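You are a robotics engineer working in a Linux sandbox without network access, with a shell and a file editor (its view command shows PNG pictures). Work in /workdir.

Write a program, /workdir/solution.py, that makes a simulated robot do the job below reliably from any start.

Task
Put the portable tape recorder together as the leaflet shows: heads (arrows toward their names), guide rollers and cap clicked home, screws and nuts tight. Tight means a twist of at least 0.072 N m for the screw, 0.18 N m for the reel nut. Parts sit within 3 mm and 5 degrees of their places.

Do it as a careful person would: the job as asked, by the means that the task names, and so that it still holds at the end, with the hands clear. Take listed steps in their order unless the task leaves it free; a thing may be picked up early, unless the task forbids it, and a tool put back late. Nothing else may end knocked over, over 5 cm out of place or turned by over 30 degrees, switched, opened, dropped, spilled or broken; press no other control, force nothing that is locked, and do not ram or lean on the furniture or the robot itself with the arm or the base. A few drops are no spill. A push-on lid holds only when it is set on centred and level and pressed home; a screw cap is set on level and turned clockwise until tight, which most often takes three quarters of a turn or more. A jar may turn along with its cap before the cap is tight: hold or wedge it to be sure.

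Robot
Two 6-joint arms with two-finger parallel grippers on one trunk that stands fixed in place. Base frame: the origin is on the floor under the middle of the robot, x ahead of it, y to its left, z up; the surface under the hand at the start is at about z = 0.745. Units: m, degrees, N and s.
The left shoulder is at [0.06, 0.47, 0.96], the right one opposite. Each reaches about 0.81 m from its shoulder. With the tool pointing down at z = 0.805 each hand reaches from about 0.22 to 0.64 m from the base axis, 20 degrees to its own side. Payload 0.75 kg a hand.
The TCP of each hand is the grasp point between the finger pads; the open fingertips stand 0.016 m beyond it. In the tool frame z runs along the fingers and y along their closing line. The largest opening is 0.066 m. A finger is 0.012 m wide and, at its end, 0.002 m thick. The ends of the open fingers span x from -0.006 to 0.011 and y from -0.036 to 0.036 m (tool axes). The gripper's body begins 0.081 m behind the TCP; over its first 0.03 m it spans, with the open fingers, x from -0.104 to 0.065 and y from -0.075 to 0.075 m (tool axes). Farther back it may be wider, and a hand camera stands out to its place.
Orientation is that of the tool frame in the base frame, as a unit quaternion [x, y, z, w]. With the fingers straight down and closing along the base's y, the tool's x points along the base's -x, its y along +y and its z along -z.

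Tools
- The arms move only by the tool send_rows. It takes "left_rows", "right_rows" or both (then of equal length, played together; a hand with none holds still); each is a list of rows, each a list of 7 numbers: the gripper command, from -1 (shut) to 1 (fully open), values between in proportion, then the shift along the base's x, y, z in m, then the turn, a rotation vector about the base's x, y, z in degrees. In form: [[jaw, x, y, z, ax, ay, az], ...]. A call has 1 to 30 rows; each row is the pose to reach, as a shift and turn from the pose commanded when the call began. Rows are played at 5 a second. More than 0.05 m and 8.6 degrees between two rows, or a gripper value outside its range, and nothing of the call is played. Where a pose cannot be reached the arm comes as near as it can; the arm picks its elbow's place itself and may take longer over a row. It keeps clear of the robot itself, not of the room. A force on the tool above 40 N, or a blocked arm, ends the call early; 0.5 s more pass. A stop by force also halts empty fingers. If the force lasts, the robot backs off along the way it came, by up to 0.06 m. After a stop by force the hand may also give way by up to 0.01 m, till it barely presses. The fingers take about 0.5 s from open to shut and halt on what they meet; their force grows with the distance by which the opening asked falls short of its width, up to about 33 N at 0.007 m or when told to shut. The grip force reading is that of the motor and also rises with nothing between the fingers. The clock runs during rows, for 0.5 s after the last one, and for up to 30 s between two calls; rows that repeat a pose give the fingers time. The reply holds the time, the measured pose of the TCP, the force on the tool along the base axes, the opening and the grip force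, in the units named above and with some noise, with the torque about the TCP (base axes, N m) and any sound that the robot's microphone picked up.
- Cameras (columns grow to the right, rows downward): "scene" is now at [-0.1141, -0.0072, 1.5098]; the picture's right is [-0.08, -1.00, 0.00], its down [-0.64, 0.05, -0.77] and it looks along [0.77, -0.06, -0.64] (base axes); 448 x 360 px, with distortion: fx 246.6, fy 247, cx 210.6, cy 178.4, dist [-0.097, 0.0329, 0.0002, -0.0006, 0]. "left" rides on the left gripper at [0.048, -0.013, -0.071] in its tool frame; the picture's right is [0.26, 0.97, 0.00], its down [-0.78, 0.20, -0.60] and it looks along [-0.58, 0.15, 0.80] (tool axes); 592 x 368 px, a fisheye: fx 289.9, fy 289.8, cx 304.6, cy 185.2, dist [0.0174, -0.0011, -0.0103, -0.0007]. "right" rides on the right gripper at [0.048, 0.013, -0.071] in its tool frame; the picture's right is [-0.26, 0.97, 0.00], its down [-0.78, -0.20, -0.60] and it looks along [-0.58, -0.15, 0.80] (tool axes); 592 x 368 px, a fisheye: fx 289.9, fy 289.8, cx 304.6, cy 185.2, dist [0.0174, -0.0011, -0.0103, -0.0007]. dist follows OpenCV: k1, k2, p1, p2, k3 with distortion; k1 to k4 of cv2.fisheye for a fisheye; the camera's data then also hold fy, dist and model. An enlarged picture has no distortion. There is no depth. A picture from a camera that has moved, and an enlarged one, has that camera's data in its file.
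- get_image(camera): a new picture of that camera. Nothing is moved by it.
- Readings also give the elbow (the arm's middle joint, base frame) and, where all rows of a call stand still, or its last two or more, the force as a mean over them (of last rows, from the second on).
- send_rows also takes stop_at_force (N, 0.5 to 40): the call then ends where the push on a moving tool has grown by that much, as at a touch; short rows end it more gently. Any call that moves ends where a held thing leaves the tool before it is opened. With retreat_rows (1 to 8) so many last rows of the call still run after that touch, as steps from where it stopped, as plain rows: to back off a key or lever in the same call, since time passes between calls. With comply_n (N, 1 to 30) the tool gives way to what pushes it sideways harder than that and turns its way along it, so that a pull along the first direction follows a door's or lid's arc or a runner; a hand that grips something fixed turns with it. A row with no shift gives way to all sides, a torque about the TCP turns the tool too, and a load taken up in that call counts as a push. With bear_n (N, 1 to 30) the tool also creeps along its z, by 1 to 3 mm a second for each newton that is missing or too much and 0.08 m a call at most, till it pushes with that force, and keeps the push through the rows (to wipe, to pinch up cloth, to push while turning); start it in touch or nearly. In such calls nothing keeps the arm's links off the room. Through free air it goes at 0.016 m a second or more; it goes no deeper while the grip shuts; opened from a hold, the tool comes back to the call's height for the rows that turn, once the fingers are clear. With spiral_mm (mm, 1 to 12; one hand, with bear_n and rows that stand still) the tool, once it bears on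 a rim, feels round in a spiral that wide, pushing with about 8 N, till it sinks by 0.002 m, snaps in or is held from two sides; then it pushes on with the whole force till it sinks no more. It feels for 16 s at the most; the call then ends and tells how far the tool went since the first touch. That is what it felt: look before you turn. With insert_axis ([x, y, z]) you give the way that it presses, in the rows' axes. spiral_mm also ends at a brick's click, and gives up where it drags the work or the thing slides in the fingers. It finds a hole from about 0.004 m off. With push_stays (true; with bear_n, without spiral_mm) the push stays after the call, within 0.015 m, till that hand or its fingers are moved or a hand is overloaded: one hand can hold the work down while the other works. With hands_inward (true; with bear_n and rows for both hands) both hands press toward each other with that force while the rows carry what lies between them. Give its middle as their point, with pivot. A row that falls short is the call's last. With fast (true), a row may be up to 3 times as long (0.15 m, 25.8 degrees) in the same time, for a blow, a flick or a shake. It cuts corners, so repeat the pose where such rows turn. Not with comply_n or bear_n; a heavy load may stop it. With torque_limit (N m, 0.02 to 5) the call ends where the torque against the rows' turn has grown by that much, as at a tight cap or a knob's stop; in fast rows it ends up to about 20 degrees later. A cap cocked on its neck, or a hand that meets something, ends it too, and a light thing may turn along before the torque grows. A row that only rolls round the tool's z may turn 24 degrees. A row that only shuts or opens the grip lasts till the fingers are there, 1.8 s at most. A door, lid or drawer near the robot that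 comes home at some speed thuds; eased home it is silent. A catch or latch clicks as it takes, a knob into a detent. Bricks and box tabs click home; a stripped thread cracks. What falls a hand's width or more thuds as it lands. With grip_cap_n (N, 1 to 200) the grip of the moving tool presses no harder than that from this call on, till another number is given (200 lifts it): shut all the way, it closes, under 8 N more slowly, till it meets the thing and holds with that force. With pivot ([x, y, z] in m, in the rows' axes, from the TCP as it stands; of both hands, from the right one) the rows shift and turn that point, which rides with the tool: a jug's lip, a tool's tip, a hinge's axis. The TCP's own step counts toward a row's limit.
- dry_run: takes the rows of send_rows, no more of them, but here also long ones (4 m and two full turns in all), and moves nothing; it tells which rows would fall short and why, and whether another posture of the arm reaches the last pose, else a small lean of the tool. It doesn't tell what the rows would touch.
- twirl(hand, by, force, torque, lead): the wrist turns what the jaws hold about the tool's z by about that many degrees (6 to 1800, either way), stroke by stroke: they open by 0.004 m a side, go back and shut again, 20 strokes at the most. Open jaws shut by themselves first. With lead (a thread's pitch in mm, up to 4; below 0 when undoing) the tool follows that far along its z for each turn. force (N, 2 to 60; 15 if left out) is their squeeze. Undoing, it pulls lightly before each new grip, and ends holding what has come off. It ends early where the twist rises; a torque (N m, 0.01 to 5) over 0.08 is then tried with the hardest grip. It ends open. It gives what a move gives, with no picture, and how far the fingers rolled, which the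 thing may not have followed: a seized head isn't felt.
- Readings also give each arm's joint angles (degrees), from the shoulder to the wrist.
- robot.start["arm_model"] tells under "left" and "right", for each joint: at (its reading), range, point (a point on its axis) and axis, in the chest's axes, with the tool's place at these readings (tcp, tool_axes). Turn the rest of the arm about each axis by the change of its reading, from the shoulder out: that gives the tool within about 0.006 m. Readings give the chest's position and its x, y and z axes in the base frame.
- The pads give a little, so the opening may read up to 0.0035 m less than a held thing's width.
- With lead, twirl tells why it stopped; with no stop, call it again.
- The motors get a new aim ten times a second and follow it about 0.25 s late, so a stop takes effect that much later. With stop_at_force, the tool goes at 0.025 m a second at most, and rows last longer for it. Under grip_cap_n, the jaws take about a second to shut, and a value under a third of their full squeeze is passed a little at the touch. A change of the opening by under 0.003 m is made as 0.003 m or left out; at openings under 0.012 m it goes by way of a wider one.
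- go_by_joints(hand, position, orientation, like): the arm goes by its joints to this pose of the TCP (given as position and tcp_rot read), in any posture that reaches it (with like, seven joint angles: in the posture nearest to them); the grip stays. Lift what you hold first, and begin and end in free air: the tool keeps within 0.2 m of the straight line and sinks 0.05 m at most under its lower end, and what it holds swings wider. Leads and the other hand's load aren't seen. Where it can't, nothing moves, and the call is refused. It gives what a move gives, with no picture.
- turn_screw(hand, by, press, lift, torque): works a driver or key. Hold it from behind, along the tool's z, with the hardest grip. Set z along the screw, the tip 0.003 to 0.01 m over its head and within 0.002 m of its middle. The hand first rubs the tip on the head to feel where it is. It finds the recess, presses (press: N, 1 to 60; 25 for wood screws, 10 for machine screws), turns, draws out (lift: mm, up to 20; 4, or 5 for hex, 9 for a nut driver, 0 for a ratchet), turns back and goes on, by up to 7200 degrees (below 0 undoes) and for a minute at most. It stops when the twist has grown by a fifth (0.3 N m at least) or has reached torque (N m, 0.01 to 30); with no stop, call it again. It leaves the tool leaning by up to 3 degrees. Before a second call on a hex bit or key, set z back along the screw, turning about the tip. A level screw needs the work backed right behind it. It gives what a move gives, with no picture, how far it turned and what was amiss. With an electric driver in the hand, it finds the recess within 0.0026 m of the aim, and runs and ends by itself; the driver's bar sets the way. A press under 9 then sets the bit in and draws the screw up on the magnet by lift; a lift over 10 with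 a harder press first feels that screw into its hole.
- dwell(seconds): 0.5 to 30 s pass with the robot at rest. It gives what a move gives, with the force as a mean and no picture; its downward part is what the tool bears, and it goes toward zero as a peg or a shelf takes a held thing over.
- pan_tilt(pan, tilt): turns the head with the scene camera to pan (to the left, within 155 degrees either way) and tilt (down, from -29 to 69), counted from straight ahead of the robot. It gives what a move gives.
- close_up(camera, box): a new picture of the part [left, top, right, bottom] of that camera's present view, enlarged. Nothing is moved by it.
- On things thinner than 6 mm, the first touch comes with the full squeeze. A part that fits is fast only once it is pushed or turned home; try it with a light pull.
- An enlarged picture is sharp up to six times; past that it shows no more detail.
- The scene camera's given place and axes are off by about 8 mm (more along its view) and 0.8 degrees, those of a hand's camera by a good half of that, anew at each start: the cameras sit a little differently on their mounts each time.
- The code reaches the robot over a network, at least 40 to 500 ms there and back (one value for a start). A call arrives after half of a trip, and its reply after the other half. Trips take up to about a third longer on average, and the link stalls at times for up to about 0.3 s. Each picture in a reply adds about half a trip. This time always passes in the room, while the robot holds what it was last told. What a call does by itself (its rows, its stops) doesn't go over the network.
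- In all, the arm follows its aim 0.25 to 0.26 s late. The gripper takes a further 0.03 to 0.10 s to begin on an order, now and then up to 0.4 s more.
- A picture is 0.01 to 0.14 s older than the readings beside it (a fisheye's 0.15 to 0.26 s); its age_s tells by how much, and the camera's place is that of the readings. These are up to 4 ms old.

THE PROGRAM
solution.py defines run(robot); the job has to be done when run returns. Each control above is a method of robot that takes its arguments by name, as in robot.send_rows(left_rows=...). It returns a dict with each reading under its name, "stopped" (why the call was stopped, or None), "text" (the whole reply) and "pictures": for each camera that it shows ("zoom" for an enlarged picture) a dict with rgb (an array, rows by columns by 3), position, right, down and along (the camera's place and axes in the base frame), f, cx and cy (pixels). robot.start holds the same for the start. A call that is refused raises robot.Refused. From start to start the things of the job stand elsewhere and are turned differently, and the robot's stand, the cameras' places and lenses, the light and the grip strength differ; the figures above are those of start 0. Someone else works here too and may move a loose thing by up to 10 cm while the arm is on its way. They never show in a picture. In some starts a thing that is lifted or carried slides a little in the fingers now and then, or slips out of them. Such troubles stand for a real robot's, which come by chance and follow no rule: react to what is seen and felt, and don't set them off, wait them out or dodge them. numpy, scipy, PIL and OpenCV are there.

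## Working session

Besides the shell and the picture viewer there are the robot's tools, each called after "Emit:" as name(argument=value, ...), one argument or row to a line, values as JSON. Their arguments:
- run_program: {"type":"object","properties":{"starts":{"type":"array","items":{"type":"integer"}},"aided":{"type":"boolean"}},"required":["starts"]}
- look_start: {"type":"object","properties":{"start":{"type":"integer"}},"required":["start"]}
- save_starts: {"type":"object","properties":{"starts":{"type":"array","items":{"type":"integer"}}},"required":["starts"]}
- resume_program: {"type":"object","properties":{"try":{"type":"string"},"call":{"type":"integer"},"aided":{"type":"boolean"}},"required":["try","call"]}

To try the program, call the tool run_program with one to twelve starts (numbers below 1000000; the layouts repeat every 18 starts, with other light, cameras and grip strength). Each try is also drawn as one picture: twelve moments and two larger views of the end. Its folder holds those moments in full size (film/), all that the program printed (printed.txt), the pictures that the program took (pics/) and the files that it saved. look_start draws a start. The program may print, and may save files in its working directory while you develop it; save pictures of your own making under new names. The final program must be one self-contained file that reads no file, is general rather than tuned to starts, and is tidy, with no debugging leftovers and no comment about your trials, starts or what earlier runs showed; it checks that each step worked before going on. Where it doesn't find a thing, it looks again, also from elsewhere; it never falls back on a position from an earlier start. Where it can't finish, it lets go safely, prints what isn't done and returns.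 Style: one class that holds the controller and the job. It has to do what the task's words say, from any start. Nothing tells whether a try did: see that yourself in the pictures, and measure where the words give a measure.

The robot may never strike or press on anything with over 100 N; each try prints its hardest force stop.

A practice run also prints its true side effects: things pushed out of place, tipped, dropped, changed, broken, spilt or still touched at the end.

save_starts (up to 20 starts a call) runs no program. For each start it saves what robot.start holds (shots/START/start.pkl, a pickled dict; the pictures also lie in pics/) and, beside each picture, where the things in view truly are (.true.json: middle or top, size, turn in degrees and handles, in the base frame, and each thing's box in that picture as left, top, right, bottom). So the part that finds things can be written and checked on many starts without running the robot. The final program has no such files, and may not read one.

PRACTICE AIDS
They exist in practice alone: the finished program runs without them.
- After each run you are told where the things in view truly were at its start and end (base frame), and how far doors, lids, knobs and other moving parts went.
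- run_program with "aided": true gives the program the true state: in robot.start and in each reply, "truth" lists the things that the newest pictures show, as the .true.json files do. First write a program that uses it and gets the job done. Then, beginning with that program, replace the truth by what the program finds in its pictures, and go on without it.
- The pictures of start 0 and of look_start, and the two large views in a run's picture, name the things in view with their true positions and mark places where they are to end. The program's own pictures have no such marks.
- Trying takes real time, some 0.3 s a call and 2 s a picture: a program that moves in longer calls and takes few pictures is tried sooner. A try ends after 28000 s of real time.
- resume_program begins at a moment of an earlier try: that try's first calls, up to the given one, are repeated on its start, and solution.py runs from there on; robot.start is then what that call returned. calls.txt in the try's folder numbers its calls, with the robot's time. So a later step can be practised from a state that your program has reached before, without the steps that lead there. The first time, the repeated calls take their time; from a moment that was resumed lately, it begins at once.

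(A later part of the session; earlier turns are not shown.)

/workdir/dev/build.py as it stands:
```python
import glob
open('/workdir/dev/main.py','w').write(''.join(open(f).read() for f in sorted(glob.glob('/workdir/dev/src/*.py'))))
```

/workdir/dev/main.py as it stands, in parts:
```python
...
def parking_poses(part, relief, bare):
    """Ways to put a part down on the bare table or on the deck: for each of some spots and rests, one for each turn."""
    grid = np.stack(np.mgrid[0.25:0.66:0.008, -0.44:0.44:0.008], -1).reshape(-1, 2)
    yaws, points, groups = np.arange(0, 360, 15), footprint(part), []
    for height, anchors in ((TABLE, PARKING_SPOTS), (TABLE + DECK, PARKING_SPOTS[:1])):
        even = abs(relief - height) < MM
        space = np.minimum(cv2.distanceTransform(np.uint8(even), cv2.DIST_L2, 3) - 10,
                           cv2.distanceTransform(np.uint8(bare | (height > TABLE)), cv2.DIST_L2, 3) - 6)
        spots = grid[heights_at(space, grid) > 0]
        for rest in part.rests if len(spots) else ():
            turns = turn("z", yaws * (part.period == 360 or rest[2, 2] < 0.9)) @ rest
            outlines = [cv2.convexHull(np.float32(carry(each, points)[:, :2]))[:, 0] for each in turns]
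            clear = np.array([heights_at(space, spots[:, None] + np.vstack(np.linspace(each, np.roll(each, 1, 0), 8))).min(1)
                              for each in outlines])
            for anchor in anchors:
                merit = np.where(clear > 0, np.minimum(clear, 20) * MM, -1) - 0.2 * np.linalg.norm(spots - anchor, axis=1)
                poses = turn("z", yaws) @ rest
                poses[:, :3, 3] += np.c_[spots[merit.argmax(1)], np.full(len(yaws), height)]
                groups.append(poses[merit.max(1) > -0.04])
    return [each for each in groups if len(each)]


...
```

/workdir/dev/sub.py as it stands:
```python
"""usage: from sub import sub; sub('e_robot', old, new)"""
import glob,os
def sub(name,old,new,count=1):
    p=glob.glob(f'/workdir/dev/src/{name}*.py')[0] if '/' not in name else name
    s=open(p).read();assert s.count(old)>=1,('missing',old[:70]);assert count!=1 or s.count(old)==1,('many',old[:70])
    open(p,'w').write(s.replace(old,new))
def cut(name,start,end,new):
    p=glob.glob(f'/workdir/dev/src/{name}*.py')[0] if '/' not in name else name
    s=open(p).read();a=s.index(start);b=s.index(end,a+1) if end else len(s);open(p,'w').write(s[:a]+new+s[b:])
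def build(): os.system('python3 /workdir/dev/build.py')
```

```bash
cd /workdir/dev; python3 - <<'E'
from sub import *
sub('d_plan','cv2.DIST_L2, 3) - 6)','cv2.DIST_L2, 3) - 12)')
build()
E
python3 t_tow.py
```

```text
[('block', array([394.,  36., 745.]), 90), ('screwdriver', array([ 372., -206.,  761.]), 88)]
False 0.175531871
[522. -53. 814.] 90.0 True 2.172007093
take head cover right 0.022993921014050678 [ 466. -272.  745.] 0.0
take roller cap right 0.0 [354.   0. 744.] 0.0
take erase head left 0.048329631130268356 [449. 157. 754.] 90.0
1.3836611110980381 [(array([0.61, 0.02, 0.84]), np.float64(54.999999999999986), np.float64(-0.8191520442889917)), (array([ 0.58, -0.12,  0.84]), np.float64(25.0), np.float64(-0.4226182617406995))] 4.888559686
11* 13* 9* 2 2 2 3* 5* 1 0 0 0 0 0 1 0 0
```

Emit:
run_program(
  starts=[22,40,58,10,28,46,109,117,72,78,104,35],
  aided=true,
)

```text
start 22: the program ran to its end; ended at 621 s after 357 calls; force stops 0; side effects: rec deck is still touched; picture: runs/028_start22/film.png
truly, at the start (base frame, m): portable tape recorder middle [0.644, -0.066, 0.798], turned 75.0 degrees; head cover middle [0.453, -0.207, 0.762], turned -88.0 degrees; reel table middle [0.562, 0.247, 0.752], turned 114.0 degrees; empty reel middle [0.717, 0.219, 0.75], turned 85.0 degrees; reel table middle [0.549, -0.4, 0.752], turned 109.0 degrees; empty reel middle [0.697, -0.355, 0.75], turned 35.0 degrees; capstan sleeve middle [0.376, -0.42, 0.755], turned 152.0 degrees; pinch roller middle [0.453, -0.323, 0.753], turned 15.0 degrees; erase head middle [0.458, 0.038, 0.754], turned 47.0 degrees; record head middle [0.351, -0.063, 0.754], turned 45.0 degrees; playback head middle [0.482, 0.222, 0.754], turned 88.0 degrees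; screw middle [0.42, -0.411, 0.748], turned -108.0 degrees; guide roller middle [0.583, 0.325, 0.754], turned 110.0 degrees; guide roller middle [0.572, -0.308, 0.754], turned 85.0 degrees; roller cap middle [0.456, -0.098, 0.751], turned -36.0 degrees; reel nut middle [0.386, 0.192, 0.752], turned -130.0 degrees
truly, at the end (base frame, m): portable tape recorder middle [0.552, -0.051, 0.798], turned 82.0 degrees; head cover middle [0.535, -0.295, 0.762], turned -120.0 degrees; reel table middle [0.562, 0.247, 0.752], turned 114.0 degrees; empty reel middle [0.717, 0.219, 0.75], turned 85.0 degrees; reel table middle [0.549, -0.4, 0.752], turned 109.0 degrees; empty reel middle [0.697, -0.355, 0.75], turned 35.0 degrees; capstan sleeve middle [0.376, -0.42, 0.755], turned 152.0 degrees; pinch roller middle [0.453, -0.323, 0.753], turned 15.0 degrees; erase head middle [0.598, -0.11, 0.829], turned 82.0 degrees; record head middle [0.351, -0.063, 0.754], turned 45.0 degrees; playback head middle [0.482, 0.222, 0.754], turned 88.0 degrees; screw middle [0.42, -0.411, 0.748], turned -108.0 degrees; guide roller middle [0.583, 0.325, 0.754], turned 110.0 degrees; roller cap middle [0.408, -0.302, 0.751], turned -55.0 degrees; reel nut middle [0.386, 0.192, 0.752], turned -130.0 degrees; reel nut middle [0.468, -0.425, 0.752], turned -29.0 degrees

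start 40: the program ran to its end; ended at 627 s after 342 calls; force stops 0; side effects: none; picture: runs/028_start40/film.png
truly, at the start (base frame, m): portable tape recorder middle [0.644, -0.066, 0.798], turned 75.0 degrees; head cover middle [0.453, -0.207, 0.762], turned -88.0 degrees; reel table middle [0.562, 0.248, 0.752], turned 114.0 degrees; empty reel middle [0.717, 0.219, 0.75], turned 85.0 degrees; reel table middle [0.549, -0.4, 0.752], turned 109.0 degrees; empty reel middle [0.697, -0.355, 0.75], turned 35.0 degrees; capstan sleeve middle [0.376, -0.42, 0.755], turned 152.0 degrees; pinch roller middle [0.453, -0.323, 0.753], turned 15.0 degrees; erase head middle [0.458, 0.038, 0.754], turned 47.0 degrees; record head middle [0.351, -0.063, 0.754], turned 45.0 degrees; playback head middle [0.482, 0.223, 0.754], turned 89.0 degrees; screw middle [0.417, 0.252, 0.748], turned 167.0 degrees; screw middle [0.42, -0.411, 0.748], turned -108.0 degrees; guide roller middle [0.583, 0.325, 0.754], turned 110.0 degrees; guide roller middle [0.572, -0.308, 0.754], turned 85.0 degrees; roller cap middle [0.456, -0.098, 0.751], turned -36.0 degrees
truly, at the end (base frame, m): portable tape recorder middle [0.544, -0.047, 0.798], turned 80.0 degrees; head cover middle [0.465, -0.275, 0.762], turned 151.0 degrees; reel table middle [0.562, 0.248, 0.752], turned 114.0 degrees; empty reel middle [0.717, 0.219, 0.75], turned 85.0 degrees; reel table middle [0.549, -0.4, 0.752], turned 109.0 degrees; empty reel middle [0.697, -0.355, 0.75], turned 35.0 degrees; capstan sleeve middle [0.376, -0.42, 0.755], turned 152.0 degrees; pinch roller middle [0.453, -0.323, 0.753], turned 15.0 degrees; erase head middle [0.588, -0.108, 0.829], turned 80.0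 degrees; record head middle [0.351, -0.063, 0.754], turned 45.0 degrees; playback head middle [0.482, 0.223, 0.754], turned 89.0 degrees; screw middle [0.42, -0.411, 0.748], turned -108.0 degrees; guide roller middle [0.583, 0.325, 0.754], turned 110.0 degrees; guide roller middle [0.572, -0.308, 0.754], turned 85.0 degrees; reel nut middle [0.386, 0.192, 0.752], turned -130.0 degrees; reel nut middle [0.468, -0.425, 0.752], turned -29.0 degrees
erase head: the erase head is not where it was

start 58: the program ran to its end; ended at 621 s after 368 calls; force stops 0; side effects: rec erase is still touched; picture: runs/028_start58/film.png
truly, at the start (base frame, m): portable tape recorder middle [0.644, -0.066, 0.798], turned 75.0 degrees; head cover middle [0.453, -0.207, 0.762], turned -88.0 degrees; reel table middle [0.562, 0.247, 0.752], turned 114.0 degrees; empty reel middle [0.717, 0.219, 0.75], turned 85.0 degrees; reel table middle [0.549, -0.4, 0.752], turned 109.0 degrees; empty reel middle [0.697, -0.355, 0.75], turned 35.0 degrees; capstan sleeve middle [0.376, -0.42, 0.755], turned 152.0 degrees; pinch roller middle [0.453, -0.323, 0.753], turned 15.0 degrees; erase head middle [0.458, 0.038, 0.754], turned 47.0 degrees; record head middle [0.351, -0.063, 0.754], turned 45.0 degrees; playback head middle [0.482, 0.222, 0.754], turned 88.0 degrees; screw middle [0.418, 0.252, 0.748], turned 167.0 degrees; screw middle [0.42, -0.411, 0.748], turned -108.0 degrees; guide roller middle [0.583, 0.325, 0.754], turned 110.0 degrees; guide roller middle [0.572, -0.308, 0.754], turned 85.0 degrees; roller cap middle [0.456, -0.098, 0.751], turned -36.0 degrees
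truly, at the end (base frame, m): portable tape recorder middle [0.536, -0.05, 0.798], turned 81.0 degrees; head cover middle [0.514, -0.313, 0.762], turned -120.0 degrees; reel table middle [0.562, 0.247, 0.752], turned 114.0 degrees; empty reel middle [0.717, 0.219, 0.75], turned 85.0 degrees; reel table middle [0.549, -0.4, 0.752], turned 109.0 degrees; empty reel middle [0.697, -0.355, 0.75], turned 35.0 degrees; capstan sleeve middle [0.376, -0.42, 0.755], turned 152.0 degrees; pinch roller middle [0.453, -0.323, 0.753], turned 15.0 degrees; erase head middle [0.581, -0.11, 0.839], turned 72.0 degrees; record head middle [0.351, -0.063, 0.754], turned 45.0 degrees; playback head middle [0.482, 0.222, 0.754], turned 88.0 degrees; screw middle [0.418, 0.252, 0.748], turned 167.0 degrees; screw middle [0.42, -0.411, 0.748], turned -108.0 degrees; guide roller middle [0.583, 0.325, 0.754], turned 110.0 degrees; roller cap middle [0.408, -0.3, 0.751], turned -55.0 degrees; reel nut middle [0.386, 0.192, 0.752], turned -130.0 degrees

start 10: the program ran to its end; ended at 620 s after 343 calls; force stops 0; side effects: none; picture: runs/028_start10/film.png
truly, at the start (base frame, m): portable tape recorder middle [0.665, 0.1, 0.798], turned -94.0 degrees; head cover middle [0.494, 0.085, 0.762], turned -95.0 degrees; reel table middle [0.433, 0.452, 0.752], turned 173.0 degrees; empty reel middle [0.666, 0.346, 0.75], turned -172.0 degrees; reel table middle [0.406, -0.169, 0.752], turned 11.0 degrees; empty reel middle [0.602, -0.146, 0.75], turned -81.0 degrees; capstan sleeve middle [0.667, -0.24, 0.755], turned -87.0 degrees; pinch roller middle [0.469, -0.036, 0.753], turned 30.0 degrees; erase head middle [0.345, 0.035, 0.754], turned -72.0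 degrees; record head middle [0.445, 0.287, 0.754], turned -139.0 degrees; playback head middle [0.346, 0.363, 0.754], turned 81.0 degrees; screw middle [0.39, 0.4, 0.749], turned 157.0 degrees; screw middle [0.499, 0.354, 0.748], turned -88.0 degrees; guide roller middle [0.451, 0.362, 0.754], turned -114.0 degrees; guide roller middle [0.483, -0.21, 0.754], turned 155.0 degrees; roller cap middle [0.644, 0.471, 0.751], turned 159.0 degrees
truly, at the end (base frame, m): portable tape recorder middle [0.547, 0.084, 0.798], turned -88.0 degrees; head cover middle [0.524, 0.434, 0.762], turned 46.0 degrees; reel table middle [0.433, 0.452, 0.752], turned 173.0 degrees; empty reel middle [0.666, 0.346, 0.75], turned -172.0 degrees; reel table middle [0.406, -0.169, 0.752], turned 11.0 degrees; empty reel middle [0.602, -0.146, 0.75], turned -81.0 degrees; capstan sleeve middle [0.667, -0.24, 0.755], turned -87.0 degrees; pinch roller middle [0.458, -0.119, 0.753], turned 85.0 degrees; erase head middle [0.491, 0.135, 0.829], turned -88.0 degrees; record head middle [0.357, -0.023, 0.754], turned -80.0 degrees; playback head middle [0.346, 0.363, 0.754], turned 81.0 degrees; screw middle [0.39, 0.4, 0.749], turned 157.0 degrees; screw middle [0.499, 0.354, 0.748], turned -88.0 degrees; guide roller middle [0.451, 0.362, 0.754], turned -114.0 degrees; guide roller middle [0.483, -0.21, 0.754], turned 155.0 degrees; roller cap middle [0.644, 0.471, 0.751], turned 159.0 degrees

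start 28: the program ran to its end; ended at 620 s after 385 calls; force stops 0; side effects: rec playback is still touched; picture: runs/028_start28/film.png
truly, at the start (base frame, m): portable tape recorder middle [0.665, 0.1, 0.798], turned -94.0 degrees; head cover middle [0.494, 0.085, 0.762], turned -95.0 degrees; reel table middle [0.433, 0.452, 0.752], turned 173.0 degrees; empty reel middle [0.666, 0.346, 0.75], turned -172.0 degrees; reel table middle [0.406, -0.169, 0.752], turned 11.0 degrees; empty reel middle [0.602, -0.146, 0.75], turned -81.0 degrees; capstan sleeve middle [0.667, -0.24, 0.755], turned -87.0 degrees; pinch roller middle [0.469, -0.036, 0.753], turned 30.0 degrees; erase head middle [0.345, 0.035, 0.754], turned -72.0 degrees; record head middle [0.445, 0.287, 0.754], turned -139.0 degrees; playback head middle [0.346, 0.363, 0.754], turned 81.0 degrees; screw middle [0.39, 0.4, 0.749], turned 157.0 degrees; screw middle [0.499, 0.354, 0.748], turned -88.0 degrees; guide roller middle [0.451, 0.362, 0.754], turned -114.0 degrees; guide roller middle [0.483, -0.21, 0.754], turned 155.0 degrees; roller cap middle [0.644, 0.471, 0.751], turned 159.0 degrees
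truly, at the end (base frame, m): portable tape recorder middle [0.54, 0.085, 0.798], turned -91.0 degrees; head cover middle [0.533, 0.379, 0.762], turned -60.0 degrees; reel table middle [0.433, 0.452, 0.752], turned 173.0 degrees; empty reel middle [0.666, 0.346, 0.75], turned -172.0 degrees; reel table middle [0.406, -0.169, 0.752], turned 11.0 degrees; empty reel middle [0.602, -0.146, 0.75], turned -81.0 degrees; pinch roller middle [0.357, -0.032, 0.753], turned 6.0 degrees; erase head middle [0.486, 0.138, 0.829], turned -89.0 degrees; record head middle [0.485, 0.104, 0.829], turned -91.0 degrees; playback head middle [0.483, 0.071, 0.844], turned -91.0 degrees; screw middle [0.39, 0.4, 0.749], turned 157.0 degrees; screw middle [0.499, 0.354, 0.748], turned -88.0 degrees; guide roller middle [0.451, 0.362, 0.754], turned -114.0 degrees; guide roller middle [0.483, -0.21, 0.754], turned 155.0 degrees; roller cap middle [0.644, 0.471, 0.751], turned 159.0 degrees; reel nut middle [0.502, 0.298, 0.752], turned 38.0 degrees
erase head: the pinch roller is not where it was

start 46: the program ran to its end; ended at 622 s after 405 calls; force stops 0; side effects: none; picture: runs/028_start46/film.png
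truly, at the start (base frame, m): portable tape recorder middle [0.665, 0.1, 0.798], turned -94.0 degrees; head cover middle [0.494, 0.085, 0.762], turned -95.0 degrees; reel table middle [0.433, 0.452, 0.752], turned 173.0 degrees; empty reel middle [0.666, 0.346, 0.75], turned -172.0 degrees; reel table middle [0.406, -0.169, 0.752], turned 11.0 degrees; empty reel middle [0.602, -0.146, 0.75], turned -81.0 degrees; capstan sleeve middle [0.667, -0.24, 0.755], turned -87.0 degrees; pinch roller middle [0.469, -0.036, 0.753], turned 30.0 degrees; erase head middle [0.345, 0.035, 0.754], turned -72.0 degrees; record head middle [0.445, 0.287, 0.754], turned -139.0 degrees; playback head middle [0.346, 0.363, 0.754], turned 81.0 degrees; screw middle [0.499, 0.354, 0.748], turned -88.0 degrees; guide roller middle [0.451, 0.362, 0.754], turned -114.0 degrees; guide roller middle [0.483, -0.21, 0.754], turned 155.0 degrees; roller cap middle [0.644, 0.471, 0.751], turned 159.0 degrees; reel nut middle [0.489, 0.193, 0.752], turned 87.0 degrees
truly, at the end (base frame, m): portable tape recorder middle [0.564, 0.08, 0.798], turned -94.0 degrees; head cover middle [0.55, 0.434, 0.762], turned 45.0 degrees; reel table middle [0.433, 0.452, 0.752], turned 173.0 degrees; empty reel middle [0.666, 0.346, 0.75], turned -172.0 degrees; reel table middle [0.406, -0.169, 0.752], turned 11.0 degrees; empty reel middle [0.59, -0.173, 0.75], turned -90.0 degrees; pinch roller middle [0.457, -0.118, 0.753], turned 85.0 degrees; erase head middle [0.514, 0.136, 0.829], turned -93.0 degrees; record head middle [0.445, 0.287, 0.754], turned -139.0 degrees; playback head middle [0.346, 0.363, 0.754], turned 81.0 degrees; guide roller middle [0.451, 0.362, 0.754], turned -114.0 degrees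; guide roller middle [0.483, -0.21, 0.754], turned 155.0 degrees; roller cap middle [0.644, 0.471, 0.751], turned 159.0 degrees; reel nut middle [0.356, 0.123, 0.752], turned 177.0 degrees; reel nut middle [0.481, -0.261, 0.752], turned -123.0 degrees; head holder middle [0.39, 0.235, 0.752], turned -90.0 degrees

start 109: the program ran to its end; ended at 620 s after 320 calls; force stops 0; side effects: rec cover is still touched; picture: runs/028_start109/film.png
truly, at the start (base frame, m): portable tape recorder middle [0.547, 0.007, 0.798], turned -87.0 degrees; head cover middle [0.412, -0.23, 0.762], turned 168.0 degrees; reel table middle [0.411, 0.405, 0.752], turned 76.0 degrees; empty reel middle [0.565, 0.324, 0.75], turned 12.0 degrees; reel table middle [0.541, -0.206, 0.752], turned -150.0 degrees; empty reel middle [0.676, -0.302, 0.75], turned -98.0 degrees; capstan sleeve middle [0.319, -0.301, 0.755], turned -53.0 degrees; pinch roller middle [0.383, -0.325, 0.753], turned -74.0 degrees; erase head middle [0.483, 0.193, 0.754], turned 15.0 degrees; record head middle [0.34, 0.29, 0.754], turned 77.0 degrees; playback head middle [0.357, 0.34, 0.754], turned 113.0 degrees; screw middle [0.453, 0.334, 0.748], turned 4.0 degrees; screw middle [0.341, 0.126, 0.748], turned -107.0 degrees; guide roller middle [0.393, 0.116, 0.754], turned 151.0 degrees; guide roller middle [0.61, -0.191, 0.754], turned 69.0 degrees; roller cap middle [0.394, 0.208, 0.751], turned 76.0 degrees
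truly, at the end (base frame, m): portable tape recorder middle [0.547, 0.007, 0.798], turned -87.0 degrees; head cover middle [0.491, 0.022, 0.832], turned -87.0 degrees; reel table middle [0.411, 0.405, 0.752], turned 76.0 degrees; empty reel middle [0.565, 0.324, 0.75], turned 12.0 degrees; reel table middle [0.541, -0.206, 0.752], turned -150.0 degrees; empty reel middle [0.676, -0.302, 0.75], turned -98.0 degrees; capstan sleeve middle [0.319, -0.301, 0.755], turned -53.0 degrees; pinch roller middle [0.383, -0.325, 0.753], turned -74.0 degrees; erase head middle [0.483, 0.193, 0.754], turned 15.0 degrees; record head middle [0.34, 0.29, 0.754], turned 77.0 degrees; playback head middle [0.357, 0.34, 0.754], turned 113.0 degrees; screw middle [0.495, -0.042, 0.843], turned 97.0 degrees; screw middle [0.341, 0.126, 0.748], turned -107.0 degrees; guide roller middle [0.393, 0.116, 0.754], turned 151.0 degrees; roller cap middle [0.394, 0.208, 0.751], turned 76.0 degrees; reel nut middle [0.427, 0.272, 0.752], turned -67.0 degrees

start 117: the program ran to its end; ended at 486 s after 280 calls; force stops 0; side effects: none; picture: runs/028_start117/film.png
truly, at the start (base frame, m): portable tape recorder middle [0.564, -0.054, 0.798], turned -86.0 degrees; head cover middle [0.384, -0.116, 0.762], turned 98.0 degrees; reel table middle [0.42, 0.221, 0.752], turned 86.0 degrees; empty reel middle [0.58, 0.269, 0.75], turned 50.0 degrees; reel table middle [0.369, -0.324, 0.752], turned 5.0 degrees; empty reel middle [0.574, -0.293, 0.75], turned -92.0 degrees; capstan sleeve middle [0.466, -0.3, 0.755], turned 108.0 degrees; pinch roller middle [0.457, -0.354, 0.753], turned -90.0 degrees; erase head middle [0.35, 0.048, 0.754], turned 20.0 degrees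; record head middle [0.295, 0.316, 0.754], turned -117.0 degrees; playback head middle [0.362, 0.17, 0.754], turned 96.0 degrees; screw middle [0.34, 0.23, 0.748], turned -167.0 degrees; screw middle [0.243, -0.106, 0.748], turned -176.0 degrees; guide roller middle [0.375, 0.318, 0.754], turned 103.0 degrees; guide roller middle [0.284, -0.291, 0.754], turned 14.0 degrees; roller cap middle [0.394, 0.065, 0.751], turned -49.0 degrees
truly, at the end (base frame, m): portable tape recorder middle [0.564, -0.054, 0.798], turned -86.0 degrees; head cover middle [0.509, -0.041, 0.832], turned -86.0 degrees; reel table middle [0.42, 0.221, 0.752], turned 86.0 degrees; empty reel middle [0.58, 0.269, 0.75], turned 50.0 degrees; reel table middle [0.369, -0.324, 0.752], turned 5.0 degrees; empty reel middle [0.574, -0.293, 0.75], turned -92.0 degrees; capstan sleeve middle [0.466, -0.3, 0.755], turned 108.0 degrees; pinch roller middle [0.457, -0.354, 0.753], turned -90.0 degrees; erase head middle [0.35, 0.048, 0.754], turned 20.0 degrees; record head middle [0.295, 0.316, 0.754], turned -117.0 degrees; playback head middle [0.362, 0.17, 0.754], turned 96.0 degrees; screw middle [0.514, -0.104, 0.843], turned 114.0 degrees; screw middle [0.243, -0.106, 0.748], turned -176.0 degrees; guide roller middle [0.375, 0.318, 0.754], turned 103.0 degrees; guide roller middle [0.284, -0.291, 0.754], turned 14.0 degrees; roller cap middle [0.394, 0.065, 0.751], turned -49.0 degrees

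start 72: the program ran to its end; ended at 621 s after 366 calls; force stops 0; side effects: none; picture: runs/028_start72/film.png
truly, at the start (base frame, m): portable tape recorder middle [0.585, -0.114, 0.798], turned -91.0 degrees; head cover middle [0.429, -0.203, 0.762], turned -88.0 degrees; reel table middle [0.457, 0.185, 0.752], turned 179.0 degrees; empty reel middle [0.664, 0.161, 0.75], turned -63.0 degrees; reel table middle [0.496, -0.374, 0.752], turned -73.0 degrees; empty reel middle [0.632, -0.369, 0.75], turned 117.0 degrees; capstan sleeve middle [0.314, -0.44, 0.755], turned 68.0 degrees; pinch roller middle [0.343, -0.355, 0.753], turned 30.0 degrees; erase head middle [0.371, 0.275, 0.754], turned -96.0 degrees; record head middle [0.52, 0.16, 0.754], turned 148.0 degrees; playback head middle [0.435, 0.069, 0.754], turned -12.0 degrees; screw middle [0.378, 0.183, 0.748], turned 62.0 degrees; screw middle [0.407, -0.083, 0.748], turned 180.0 degrees; guide roller middle [0.405, 0.015, 0.754], turned 158.0 degrees; guide roller middle [0.427, -0.348, 0.754], turned -58.0 degrees; roller cap middle [0.391, 0.066, 0.751], turned 137.0 degrees
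truly, at the end (base frame, m): portable tape recorder middle [0.585, -0.114, 0.798], turned -91.0 degrees; head cover middle [0.429, -0.203, 0.762], turned -88.0 degrees; reel table middle [0.457, 0.185, 0.752], turned 179.0 degrees; empty reel middle [0.664, 0.161, 0.75], turned -63.0 degrees; reel table middle [0.634, -0.043, 0.822], turned -7.0 degrees; empty reel middle [0.634, -0.043, 0.834], turned 110.0 degrees; capstan sleeve middle [0.314, -0.44, 0.755], turned 68.0 degrees; pinch roller middle [0.343, -0.355, 0.753], turned 30.0 degrees; erase head middle [0.371, 0.275, 0.754], turned -96.0 degrees; record head middle [0.52, 0.16, 0.754], turned 148.0 degrees; playback head middle [0.435, 0.069, 0.754], turned -12.0 degrees; screw middle [0.378, 0.183, 0.748], turned 62.0 degrees; screw middle [0.407, -0.083, 0.748], turned 180.0 degrees; guide roller middle [0.405, 0.015, 0.754], turned 158.0 degrees; guide roller middle [0.427, -0.348, 0.754], turned -58.0 degrees; roller cap middle [0.391, 0.066, 0.751], turned 137.0 degrees
reel table: the reel table is not where it was
reel table: the reel table is not where it was
empty reel: the empty reel is not where it was

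start 78: the program ran to its end; ended at 620 s after 453 calls; force stops 0; side effects: rec nut0 is still touched; picture: runs/028_start78/film.png
truly, at the start (base frame, m): portable tape recorder middle [0.59, -0.037, 0.798], turned -92.0 degrees; head cover middle [0.394, -0.112, 0.762], turned -94.0 degrees; reel table middle [0.476, 0.233, 0.752], turned 15.0 degrees; empty reel middle [0.638, 0.264, 0.75], turned -51.0 degrees; reel table middle [0.408, -0.303, 0.752], turned -143.0 degrees; empty reel middle [0.6, -0.301, 0.75], turned 16.0 degrees; capstan sleeve middle [0.298, 0.041, 0.755], turned -81.0 degrees; pinch roller middle [0.432, 0.066, 0.753], turned 6.0 degrees; erase head middle [0.449, 0.012, 0.754], turned 16.0 degrees; record head middle [0.407, 0.255, 0.754], turned -123.0 degrees; playback head middle [0.396, 0.201, 0.754], turned 162.0 degrees; screw middle [0.298, -0.003, 0.748], turned 159.0 degrees; screw middle [0.305, 0.08, 0.748], turned 131.0 degrees; guide roller middle [0.438, 0.115, 0.754], turned -75.0 degrees; guide roller middle [0.455, -0.381, 0.754], turned -174.0 degrees; roller cap middle [0.347, 0.374, 0.751], turned -36.0 degrees
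truly, at the end (base frame, m): portable tape recorder middle [0.589, -0.037, 0.798], turned -92.0 degrees; head cover middle [0.394, -0.112, 0.762], turned -94.0 degrees; reel table middle [0.639, 0.034, 0.822], turned 74.0 degrees; empty reel middle [0.639, 0.034, 0.834], turned -122.0 degrees; reel table middle [0.408, -0.303, 0.752], turned -143.0 degrees; empty reel middle [0.6, -0.301, 0.75], turned 16.0 degrees; capstan sleeve middle [0.298, 0.041, 0.755], turned -81.0 degrees; pinch roller middle [0.432, 0.066, 0.753], turned 6.0 degrees; record head middle [0.407, 0.255, 0.754], turned -123.0 degrees; playback head middle [0.396, 0.201, 0.754], turned 162.0 degrees; screw middle [0.298, -0.003, 0.748], turned 159.0 degrees; screw middle [0.305, 0.08, 0.748], turned 131.0 degrees; guide roller middle [0.438, 0.115, 0.754], turned -75.0 degrees; guide roller middle [0.455, -0.381, 0.754], turned -174.0 degrees; roller cap middle [0.347, 0.374, 0.751], turned -36.0 degrees; reel nut middle [0.639, 0.034, 0.853], turned 159.0 degrees

start 104: the program ran to its end; ended at 620 s after 392 calls; force stops 0; side effects: none; picture: runs/028_start104/film.png
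truly, at the start (base frame, m): portable tape recorder middle [0.58, 0.069, 0.798], turned -93.0 degrees; head cover middle [0.422, 0.006, 0.762], turned -88.0 degrees; reel table middle [0.35, 0.343, 0.752], turned 0.0 degrees; empty reel middle [0.645, 0.42, 0.75], turned -89.0 degrees; reel table middle [0.536, -0.231, 0.752], turned 159.0 degrees; empty reel middle [0.687, -0.254, 0.75], turned -49.0 degrees; capstan sleeve middle [0.312, -0.251, 0.755], turned 118.0 degrees; pinch roller middle [0.461, -0.266, 0.753], turned 125.0 degrees; erase head middle [0.313, 0.175, 0.759], turned 177.0 degrees; record head middle [0.503, 0.315, 0.754], turned -163.0 degrees; playback head middle [0.465, 0.402, 0.754], turned -57.0 degrees; screw middle [0.409, 0.16, 0.748], turned -162.0 degrees; screw middle [0.504, 0.399, 0.748], turned 173.0 degrees; guide roller middle [0.416, 0.116, 0.754], turned 152.0 degrees; guide roller middle [0.403, -0.199, 0.754], turned 58.0 degrees; roller cap middle [0.385, 0.264, 0.751], turned 111.0 degrees
truly, at the end (base frame, m): portable tape recorder middle [0.58, 0.069, 0.798], turned -93.0 degrees; head cover middle [0.422, 0.006, 0.762], turned -88.0 degrees; reel table middle [0.35, 0.343, 0.752], turned 0.0 degrees; empty reel middle [0.645, 0.42, 0.75], turned -89.0 degrees; reel table middle [0.623, -0.005, 0.822], turned -104.0 degrees; empty reel middle [0.623, -0.005, 0.834], turned 8.0 degrees; pinch roller middle [0.461, -0.266, 0.753], turned 125.0 degrees; erase head middle [0.313, 0.175, 0.759], turned 177.0 degrees; record head middle [0.503, 0.315, 0.754], turned -163.0 degrees; playback head middle [0.465, 0.402, 0.754], turned -57.0 degrees; screw middle [0.409, 0.16, 0.748], turned -162.0 degrees; screw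 middle [0.504, 0.399, 0.748], turned 173.0 degrees; guide roller middle [0.416, 0.116, 0.754], turned 152.0 degrees; guide roller middle [0.403, -0.199, 0.754], turned 58.0 degrees; roller cap middle [0.385, 0.264, 0.751], turned 111.0 degrees; reel nut middle [0.47, 0.261, 0.752], turned 44.0 degrees

start 35: the program ran to its end; ended at 506 s after 300 calls; force stops 0; side effects: none; picture: runs/028_start35/film.png
truly, at the start (base frame, m): portable tape recorder middle [0.531, -0.011, 0.798], turned -93.0 degrees; head cover middle [0.365, -0.097, 0.762], turned -88.0 degrees; reel table middle [0.414, 0.296, 0.752], turned -62.0 degrees; empty reel middle [0.621, 0.308, 0.75], turned -87.0 degrees; reel table middle [0.385, -0.295, 0.752], turned -80.0 degrees; empty reel middle [0.524, -0.269, 0.75], turned -77.0 degrees; pinch roller middle [0.358, -0.22, 0.753], turned 119.0 degrees; erase head middle [0.481, 0.221, 0.754], turned -166.0 degrees; record head middle [0.579, 0.189, 0.754], turned 58.0 degrees; playback head middle [0.289, 0.263, 0.754], turned 96.0 degrees; screw middle [0.382, 0.122, 0.749], turned -152.0 degrees; screw middle [0.364, 0.174, 0.748], turned -164.0 degrees; guide roller middle [0.372, 0.071, 0.754], turned 53.0 degrees; guide roller middle [0.632, -0.243, 0.754], turned -69.0 degrees; roller cap middle [0.244, 0.145, 0.751], turned 145.0 degrees; reel nut middle [0.403, 0.397, 0.752], turned 44.0 degrees
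truly, at the end (base frame, m): portable tape recorder middle [0.531, -0.011, 0.798], turned -93.0 degrees; head cover middle [0.365, -0.097, 0.762], turned -88.0 degrees; reel table middle [0.414, 0.296, 0.752], turned -62.0 degrees; empty reel middle [0.621, 0.308, 0.75], turned -87.0 degrees; reel table middle [0.575, -0.085, 0.822], turned -3.0 degrees; empty reel middle [0.574, -0.085, 0.834], turned -146.0 degrees; capstan sleeve middle [0.632, -0.327, 0.755], turned -125.0 degrees; pinch roller middle [0.358, -0.22, 0.753], turned 119.0 degrees; erase head middle [0.481, 0.221, 0.754], turned -166.0 degrees; record head middle [0.579, 0.189, 0.754], turned 58.0 degrees; playback head middle [0.289, 0.263, 0.754], turned 96.0 degrees; screw middle [0.382, 0.122, 0.749], turned -152.0 degrees; screw middle [0.364, 0.174, 0.748], turned -164.0 degrees; guide roller middle [0.372, 0.071, 0.754], turned 53.0 degrees; roller cap middle [0.244, 0.145, 0.751], turned 145.0 degrees; reel nut middle [0.403, 0.397, 0.752], turned 44.0 degrees
```

```bash
cd /workdir/runs; for s in 22 40 58 10 28 46; do echo "--- $s"; grep -E "=====|MISHAP|BERTH|TOW|TAKE|SURVEY|!!|REFUSED|CRASH|END|##" 028_start$s/log.txt | grep -v "heard" | sed 's/err .*cpu/cpu/; s/rise.*last//; s/ cpu.*//' | cut -c1-175; done
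```

```text
--- 22
    86 SURVEY 19 rec [641.3 -71.3 813.8] 74.55
    86 ===== erase head 0 insert
    86 BERTH [527.1 -58.6 813.8] 90.0
    86 TAKE roller cap right lean 0 cost 0.0  True end [ 410.  -304.   744.5] 30 0 tilts 0 0
   141 TAKE erase head left lean 105 cost 0.06  True end [456.6 149.2 754. ] 42 90 tilts 15 15
   198 TAKE head cover right lean 10 cost 0.02  True end [ 514. -320.  745.] -120 0 tilts 10 10
   292 TOW stopped in row 14 (left hand): the held thing left the tool; the commanded pose is now the measured one left [-61.6   4.1   0.8] of [-139.    3.   -0.] [ 1. -2.  0.
   310 SURVEY 18 rec [608.6 -66.  813.8] 76.02
   310 BERTH [526.9 -57.2 813.8] 90.0
   375 TOW stopped in row 29 (left hand): the held thing left the tool; the commanded pose is now the measured one left [-99.9  -5.3   9.3] of [-103.   -1.   -0.] [ 1. -2. -1.
   393 SURVEY 18 rec [549.6 -56.3 813.6] 81.83
   393 ===== erase head 0 insert
   393 TAKE erase head left lean -135 cost 10.66  False end [362.  152.  763.4] 90 180 tilts 45 45
   472 TAKE erase head right lean -130 cost 6.07  False end [ 438.6 -266.7  754. ] 150 90 tilts 50 40
   534 TAKE erase head right lean -55 cost 1.91  True end [ 601.6 -116.3  821.7] 82 0 tilts 35 55
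   621 END 0 done; mishaps 0
--- 40
    82 SURVEY 19 rec [640.3 -71.4 813.7] 74.59
    82 ===== erase head 0 insert
    82 BERTH [526.7 -58.8 813.7] 90.0
    82 TAKE roller cap right lean 0 cost 0.0  True end [354.  -16.  744.5] 0 0 tilts 0 0
   141 TAKE erase head left lean 105 cost 0.06  True end [456.6 149.2 754. ] 42 90 tilts 15 15
   155 MISHAP erase head: the erase head is not where it was
   163 SURVEY 19 rec [640.3 -71.4 813.7] 74.59
   163 ===== erase head 0 insert
   163 BERTH [526.7 -58.8 813.7] 90.0
   163 TAKE erase head left lean 115 cost 0.45  True end [458.  149.3 754. ] 27 90 tilts 25 25
   218 TAKE head cover right lean 10 cost 0.02  True end [ 466. -280.  745.] 150 0 tilts 10 10
   294 TOW stopped in row 13 (left hand): the held thing left the tool; the commanded pose is now the measured one left [-56.8   1.7  -3.4] of [-138.    3.   -0.] [-3.  1.  1.
   312 SURVEY 19 rec [616.7 -67.1 813.7] 75.51
   312 BERTH [526.9 -57.3 813.7] 90.0
   375 TOW None left [-86.   19.8   0. ] of [-114.    1.   -0.] [ 20. -13.  -1.] 7.6 right [-74.8   8.4  -0.6] of [-76.  -3.  -0.] [15. 13.  1.] 7.8
   393 SURVEY 19 rec [540.6 -52.2 813.7] 79.38
   393 ===== erase head 0 insert
   393 TAKE erase head left lean 140 cost 10.0  False end [418.  304.  763.4] 90 180 tilts 50 40
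   468 TAKE erase head left lean 140 cost 6.08  False end [354.   53.3 754. ] -90 90 tilts 40 50
   510 TAKE erase head right lean -55 cost 1.88  True end [ 590.  -114.3  821.8] 79 0 tilts 35 55
   608 ===== erase head 0 finish
   608 ===== record head 1 insert
   608 TAKE record head left lean -125 cost 11.6  False end [442.  160.  763.4] 45 180 tilts 35 55
   627 END 1 done; mishaps 1
--- 58
    80 SURVEY 19 rec [641.5 -71.5 813.8] 74.56
    80 ===== erase head 0 insert
    80 BERTH [527.2 -58.7 813.8] 90.0
    80 TAKE roller cap right lean 0 cost 0.0  True end [ 410.  -304.   744.5] 30 0 tilts 0 0
   133 TAKE erase head left lean 105 cost 0.06  True end [456.6 149.2 754. ] 42 90 tilts 15 15
   169 TAKE head cover right lean 10 cost 0.02  True end [ 514. -320.  745.] -120 0 tilts 10 10
   265 TOW stopped in row 16 (left hand): the held thing left the tool; the commanded pose is now the measured one left [-63.2   8.6  -2.1] of [-139.    4.    0.] [ 1. -2. -0.
   282 SURVEY 18 rec [605.4 -66.  813.7] 75.36
   282 BERTH [526.9 -57.4 813.7] 90.0
   343 TOW None left [-83.6  11.6  -0.6] of [-102.   -0.   -0.] [ 20. -13.  -0.] 7.6 right [-67.6   5.    1.4] of [-65.  -4.   0.] [12. 11. -1.] 7.6
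   361 SURVEY 19 rec [533.7 -55.2 813.5] 80.48
   361 ===== erase head 0 insert
   361 TAKE erase head left lean -130 cost 13.38  False end [418.  296.  763.4] 30 180 tilts 40 50
   435 TAKE erase head left lean 135 cost 9.16  False end [354.    5.4 754. ] -90 90 tilts 45 45
   472 TAKE erase head right lean -50 cost 4.67  True end [ 584.3 -116.4  821.6] 70 0 tilts 40 50
   621 END 0 done; mishaps 0
--- 10
    88 SURVEY 19 rec [666.7  97.2 814.4] -94.66
    88 ===== erase head 0 insert
    88 BERTH [543.   79.1 814.4] -90.0
    88 TAKE reel nut left lean 0 cost 0.0  True end [354. 112. 745.] 0 0 tilts 0 0
   147 TAKE pinch roller right lean 15 cost 0.06  True end [ 450. -120.  745.] 75 0 tilts 15 15
   188 TAKE head cover left lean 15 cost 0.07  True end [522. 432. 745.] 45 0 tilts 15 15
   284 TOW stopped in row 20 (right hand): the held thing left the tool; the commanded pose is now the measured one left [-79.   -7.6  -0.6] of [-137.  -23.   -0.] [ 2. -0.  1
   302 SURVEY 19 rec [599.8  91.2 814.6] -89.49
   302 BERTH [533.9  81.2 814.6] -90.0
   369 TOW None left [-54.8  -9.   -0.3] of [-66. -10.  -0.] [ 19. -10.  -0.] 5.7 right [-52.9 -13.7  -0. ] of [-68. -10.   0.] [19. 16. -1.] 5.7
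   386 SURVEY 19 rec [548.1  81.8 814.6] -88.46
   386 ===== erase head 0 insert
   386 TAKE erase head right lean -50 cost 6.18  True end [486.8 132.2 822.6] -98 0 tilts 40 50
   477   ## 241 ['right hand out of reach, approached as far as the arm can: row 1 (row 1: joint 2 at its end (1 is at the shoulder); short by 0.004 m and 1.0 degrees)']
   484   ## 248 ['right hand out of reach, approached as far as the arm can: row 1 (row 1: joint 2 at its end (1 is at the shoulder); short by 0.003 m and 0.0 degrees)']
   498   ## 258 ['right hand out of reach, approached as far as the arm can: row 3 (row 3: joint 2 at its end (1 is at the shoulder); short by 0.007 m and 1.0 degrees)']
   501   ## 260 ['right hand out of reach, approached as far as the arm can: row 2 (row 2: joint 2 at its end (1 is at the shoulder); short by 0.009 m and 1.0 degrees)']
   503   ## 262 ['right hand out of reach, approached as far as the arm can: row 2 (row 2: joint 2 at its end (1 is at the shoulder); short by 0.019 m and 2.0 degrees)']
   506   ## 264 ['right hand out of reach, approached as far as the arm can: row 2 (row 2: joint 2 at its end (1 is at the shoulder); short by 0.01 m and 1.0 degrees)']
   508   ## 266 ['right hand out of reach, approached as far as the arm can: row 2 (row 2: joint 2 at its end (1 is at the shoulder); short by 0.033 m and 4.0 degrees)']
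   515   ## 272 ['right hand out of reach, approached as far as the arm can: row 1 (row 1: joint 2 at its end (1 is at the shoulder); short by 0.011 m and 1.0 degrees)']
   517   ## 274 ['right hand out of reach, approached as far as the arm can: row 3 (row 3: joint 2 at its end (1 is at the shoulder); short by 0.006 m and 1.0 degrees)']
   519   ## 276 ['right hand out of reach, approached as far as the arm can: row 2 (row 2: joint 2 at its end (1 is at the shoulder); short by 0.023 m and 3.0 degrees)']
   522   ## 278 ['right hand out of reach, approached as far as the arm can: row 2 (row 2: joint 2 at its end (1 is at the shoulder); short by 0.033 m and 4.0 degrees)']
   529   ## 285 ['right hand out of reach, approached as far as the arm can: row 4 (row 4: joint 2 at its end (1 is at the shoulder); short by 0.014 m and 2.0 degrees)']
   537 ===== erase head 0 finish
   575 ===== record head 1 insert
   575 TAKE record head left lean -40 cost 1.77  True end [487.8  99.  822.4] -88 0 tilts 50 40
   583 TAKE record head left lean -80 cost 7.25  False end [359.4 -24.  754. ] -63 90 tilts 10 10
   620 END 1 done; mishaps 0
--- 28
    74 SURVEY 19 rec [666.7  97.  814.4] -94.68
    74 ===== erase head 0 insert
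    74 BERTH [543.   79.  814.4] -90.0
    74 TAKE pinch roller right lean 15 cost 0.06  True end [ 450. -120.  745.] 75 0 tilts 15 15
   105 MISHAP erase head: the pinch roller is not where it was
   112 SURVEY 19 rec [666.7  97.  814.4] -94.68
   112 ===== erase head 0 insert
   112 BERTH [543.   79.  814.4] -90.0
   112 TAKE pinch roller right lean 20 cost 0.17  True end [354. -32. 745.] 15 0 tilts 20 20
   165 TAKE reel nut left lean 0 cost 0.0  True end [354. 120. 745.] -90 0 tilts 0 0
   178 TAKE head cover left lean 15 cost 0.07  True end [530. 376. 745.] -60 0 tilts 15 15
   228 TOW stopped in row 17 (right hand): the held thing left the tool; the commanded pose is now the measured one left [-65.1   1.9  -3.2] of [-137.  -22.   -0.] [ 3. -2. -0
   242 SURVEY 19 rec [622.3  93.5 814.6] -92.59
   242 BERTH [529.1  79.5 814.6] -90.0
   242 TAKE reel nut left lean 10 cost 0.02  True end [498. 296. 745.] -60 0 tilts 10 10
   330 TOW None left [-91.6 -14.1  -2.5] of [-101.  -17.    0.] [20. -9. -1.] 5.7 right [-83.4 -16.2   0.6] of [-90. -18.  -0.] [16. 14.  0.] 5.7
   346 SURVEY 19 rec [541.6  82.  814.6] -90.96
   346 ===== erase head 0 insert
   346 TAKE erase head right lean -50 cost 5.49  True end [482.5 135.  822.6] -101 0 tilts 40 50
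   428 ===== erase head 0 finish
   450 ===== record head 1 insert
   450 TAKE record head left lean -40 cost 1.83  True end [480.7 101.7 822.5] -91 0 tilts 50 40
   457 TAKE record head left lean -80 cost 6.38  False end [367.2 113.4 754. ] -48 90 tilts 10 10
   487 TAKE record head right lean -45 cost 3.77  True end [480.7 101.7 822.5] -91 0 tilts 45 45
   553 ===== record head 1 finish
   553 ===== playback head 2 insert
   553 TAKE playback head left lean 70 cost 4.43  False end [366.6 106.7 754. ] -33 90 tilts 20 20
   589 TAKE playback head right lean -50 cost 1.76  True end [480.1  68.1 822.4] -91 0 tilts 40 50
   620 END 2 done; mishaps 1
--- 46
    76 SURVEY 19 rec [667.1  97.4 814.1] -94.61
    76 ===== erase head 0 insert
    76 BERTH [543.4  79.3 814.1] -90.0
    76 TAKE reel nut left lean 0 cost 0.0  True end [354. 120. 745.] 0 0 tilts 0 0
   131 TAKE pinch roller right lean 15 cost 0.06  True end [ 450. -120.  745.] 75 0 tilts 15 15
   166 TAKE head cover left lean 15 cost 0.07  True end [546. 432. 745.] 45 0 tilts 15 15
   238 TOW stopped in row 16 (left hand): the held thing left the tool; the commanded pose is now the measured one left [-67.3  -6.8  -3.2] of [-137.  -21.   -0.] [-0.  1. -1.
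   253 SURVEY 19 rec [624.9  85.8 813.9] -95.22
   253 BERTH [530.   72.8 813.9] -90.0
   253 TAKE empty reel right lean 10 cost 0.08  True end [ 586.  -176.   744.9] 150 0 tilts 10 10
   351 TOW stopped in row 24 (left hand): the held thing left the tool; the commanded pose is now the measured one left [-81.1  -6.4  -1.1] of [-109.  -17.   -0.] [-0.  0.  1.
   367 SURVEY 19 rec [565.8  77.  814. ] -94.18
   367 ===== erase head 0 insert
   367 TAKE erase head right lean -80 cost 12.07  False end [ 351.3 -131.4  754. ] 57 90 tilts 10 10
   431 TAKE erase head right lean -135 cost 9.52  False end [ 362.  -136.   763.4] -45 180 tilts 45 45
   472 TAKE erase head right lean 135 cost 5.59  False end [ 366.6 -138.7  754. ] 150 90 tilts 45 45
   508 TAKE erase head left lean -45 cost 1.66  True end [509.7 133.2 822. ] -94 0 tilts 45 45
   615 ===== erase head 0 finish
   615 ===== record head 1 insert
   615 TAKE record head left lean -40 cost 1.72  True end [507.6  98.7 821.7] -94 0 tilts 50 40
   622 END 1 done; mishaps 0
```

```bash
cd /workdir/runs; awk '$1>=472' 028_start58/log.txt | grep -v "look\|  rec \|state at" | cut -c1-165 | tail -75
```

```text
   472 TAKE erase head right lean -50 cost 4.67 rise 1.28 last True end [ 584.3 -116.4  821.6] 70 0 tilts 40 50 cpu 106.9
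   488   rest erase head True 0.76 0.8 moved [3.9 4.3 0. ] at [357.9   4.3 754. ] tilt 89.98
   491   settle 1 calls, miss [ 0.7 -0.1  2.1] of 1.5 Fz 2.9
   494   settle 2 calls, miss [0.1 0.5 0.6] of 0.6 Fz 1.7
   496   settle 2 calls, miss [ 0.  -0.5  1. ] of 0.6 Fz 3.0
   496   second 0.89 [ 0.1 -0.2  0.2 -0.9 -0.3  0.1]
   498   grip 0 -> 16.5 33.6
   510   held 0.90 grip at [ 4.6  0.  16. ] slid [-0.65  0.04  0.85] [0.2 0.3 0. ] gap 16.5
   512   settle 2 calls, miss [0.8 0.1 0.3] of 1 Fz 1.4
   513   held 0.88 grip at [ 4.6  0.  16. ] slid [-0.04  0.   -0.08] [ 0.1 -0.1 -0.1] gap 16.5
   517   settle 3 calls, miss [-0.2 -0.2  1.1] of 0.5 Fz 1.1
   521     creep False 4 -0.2 -0.2 4.6 | [ 0.4 -1.  11.1] 0.5 F [2. 1. 6.]
   525     creep False 4 1.0 0.1 4.5 | [ 0.2 -0.9 11.1] 0.6 F [2. 3. 8.]
   526     slide 3 push 0 [ 0.1 -1.1  9.1] 0.2 F [-3. -4.  4.]
   527     slide 3 push 0 [ 0.1 -1.1  9. ] 0.1 F [-2. -5.  6.]
   532     slide 17 push 3 [-0.  -1.   8.9] 0.2 F [-0. -1.  7.]
   533     slide 3 push 0 [ 0.2 -1.2  8.9] 0.1 F [-7. -6.  8.]
   537     slide 17 push 3 [-0.  -0.7  9.1] 0.2 F [ 7.  3. -1.]
   538     slide 3 push 0 [ 0.1 -1.1  8.9] 0.2 F [-2. -4.  7.]
   543     slide 17 push 3 [ 0.1 -0.8  8.8] 0.2 F [ 8.  3. -1.]
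   544     slide 3 push 0 [ 0.3 -1.2  8.7] 0.3 F [-6. -5.  9.]
   545   held 0.90 grip at [ 4.6  0.  15.9] slid [ 0.02 -0.02 -0.05] [ 0.4 -0.4 -0.2] gap 16.7
   557   settle 12 calls, miss [ 0.8 -0.4  2.3] of 0.7 Fz 5.3
   559     press 3 push 10 [-0.4 -1.   7.5] 0.3 F [ 6.  1. 14.]
   560     press 3 push 14 [-0.6 -0.9  6.9] 0.1 F [ 8.  2. 20.]
   562     press 3 push 18 [-0.5 -0.9  6.7] 0.2 F [10.  3. 22.]
   563     press 3 push 22 [-0.6 -1.1  6.3] 0.3 F [ 7.  2. 24.]
   564     press 3 push 26 [-0.7 -1.3  5.9] 0.2 F [11.  4. 29.]
   566     press 2 push 0 [-0.6 -0.7  6.2] 0.3 F [-0. -4.  6.]
   567   held 0.92 grip at [ 4.7 -0.  15.8] slid [ 0.1  -0.03 -0.08] [ 1.   0.5 -0.1] gap 16.7
   571   held 0.93 grip at [ 4.7 -0.1 16. ] slid [ 0.04 -0.07  0.2 ] [ 0.6  1.2 -0.1] gap 16.7
   574   settle 2 calls, miss [0.7 0.1 0.2] of 1 Fz 2.0
   574   held 0.90 grip at [ 4.8 -0.1 16. ] slid [ 0.04 -0.02 -0.03] [ 0.2  0.2 -0. ] gap 16.7
   581   settle 6 calls, miss [0.1 0.3 0.7] of 0.5 Fz 2.4
   583     creep True 2 0.1 0.3 4.2 | [ 0.2 -0.  11.8] 0.3 F [-2.  0.  7.]
   583     creep True 0 0.1 0.2 5.3 | [ 0.2 -0.  11.8] 0.3 F [-2.  0.  7.]
   584     slide 3 push 0 [ 0.3 -0.6 11.4] 0.3 F [3. 1. 5.]
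   588     slide 17 push 3 [-1.7  0.4 12.6] 0.2 F [-2.  1. 10.]
   590     slide 3 push 0 [-0.5 -0.7 11.5] 0.4 F [-2. -2.  5.]
   594     slide 17 push 3 [-0.8  1.6 12.5] 0.1 F [ 5.  2. -2.]
   596     slide 3 push 0 [ 0.6  1.8 12.2] 0.5 F [-4. -1.  5.]
   600     slide 17 push 3 [ 0.1  5.6 12.8] 0.3 F [ 4.  2. -1.]
   601     slide 3 push 0 [ 1.9  2.6 12. ] 0.7 F [-4. -3.  5.]
   605   held 0.93 grip at [ 4.8 -0.1 16.1] slid [-0.   -0.03  0.04] [ 0.  -0.1 -0. ] gap 16.7
   608   settle 3 calls, miss [ 0.1  0.3 -1.2] of 1 Fz 0.5
   609   held 0.91 grip at [ 4.8 -0.1 16. ] slid [ 0.    0.01 -0.08] [-0.  -0.1 -0.1] gap 16.7
   621   settle 11 calls, miss [0.  0.  0.5] of 0.5 Fz 1.4
   621 ENOUGH
   621 END 0 done; mishaps 0 cpu 111.88 MB 341
```

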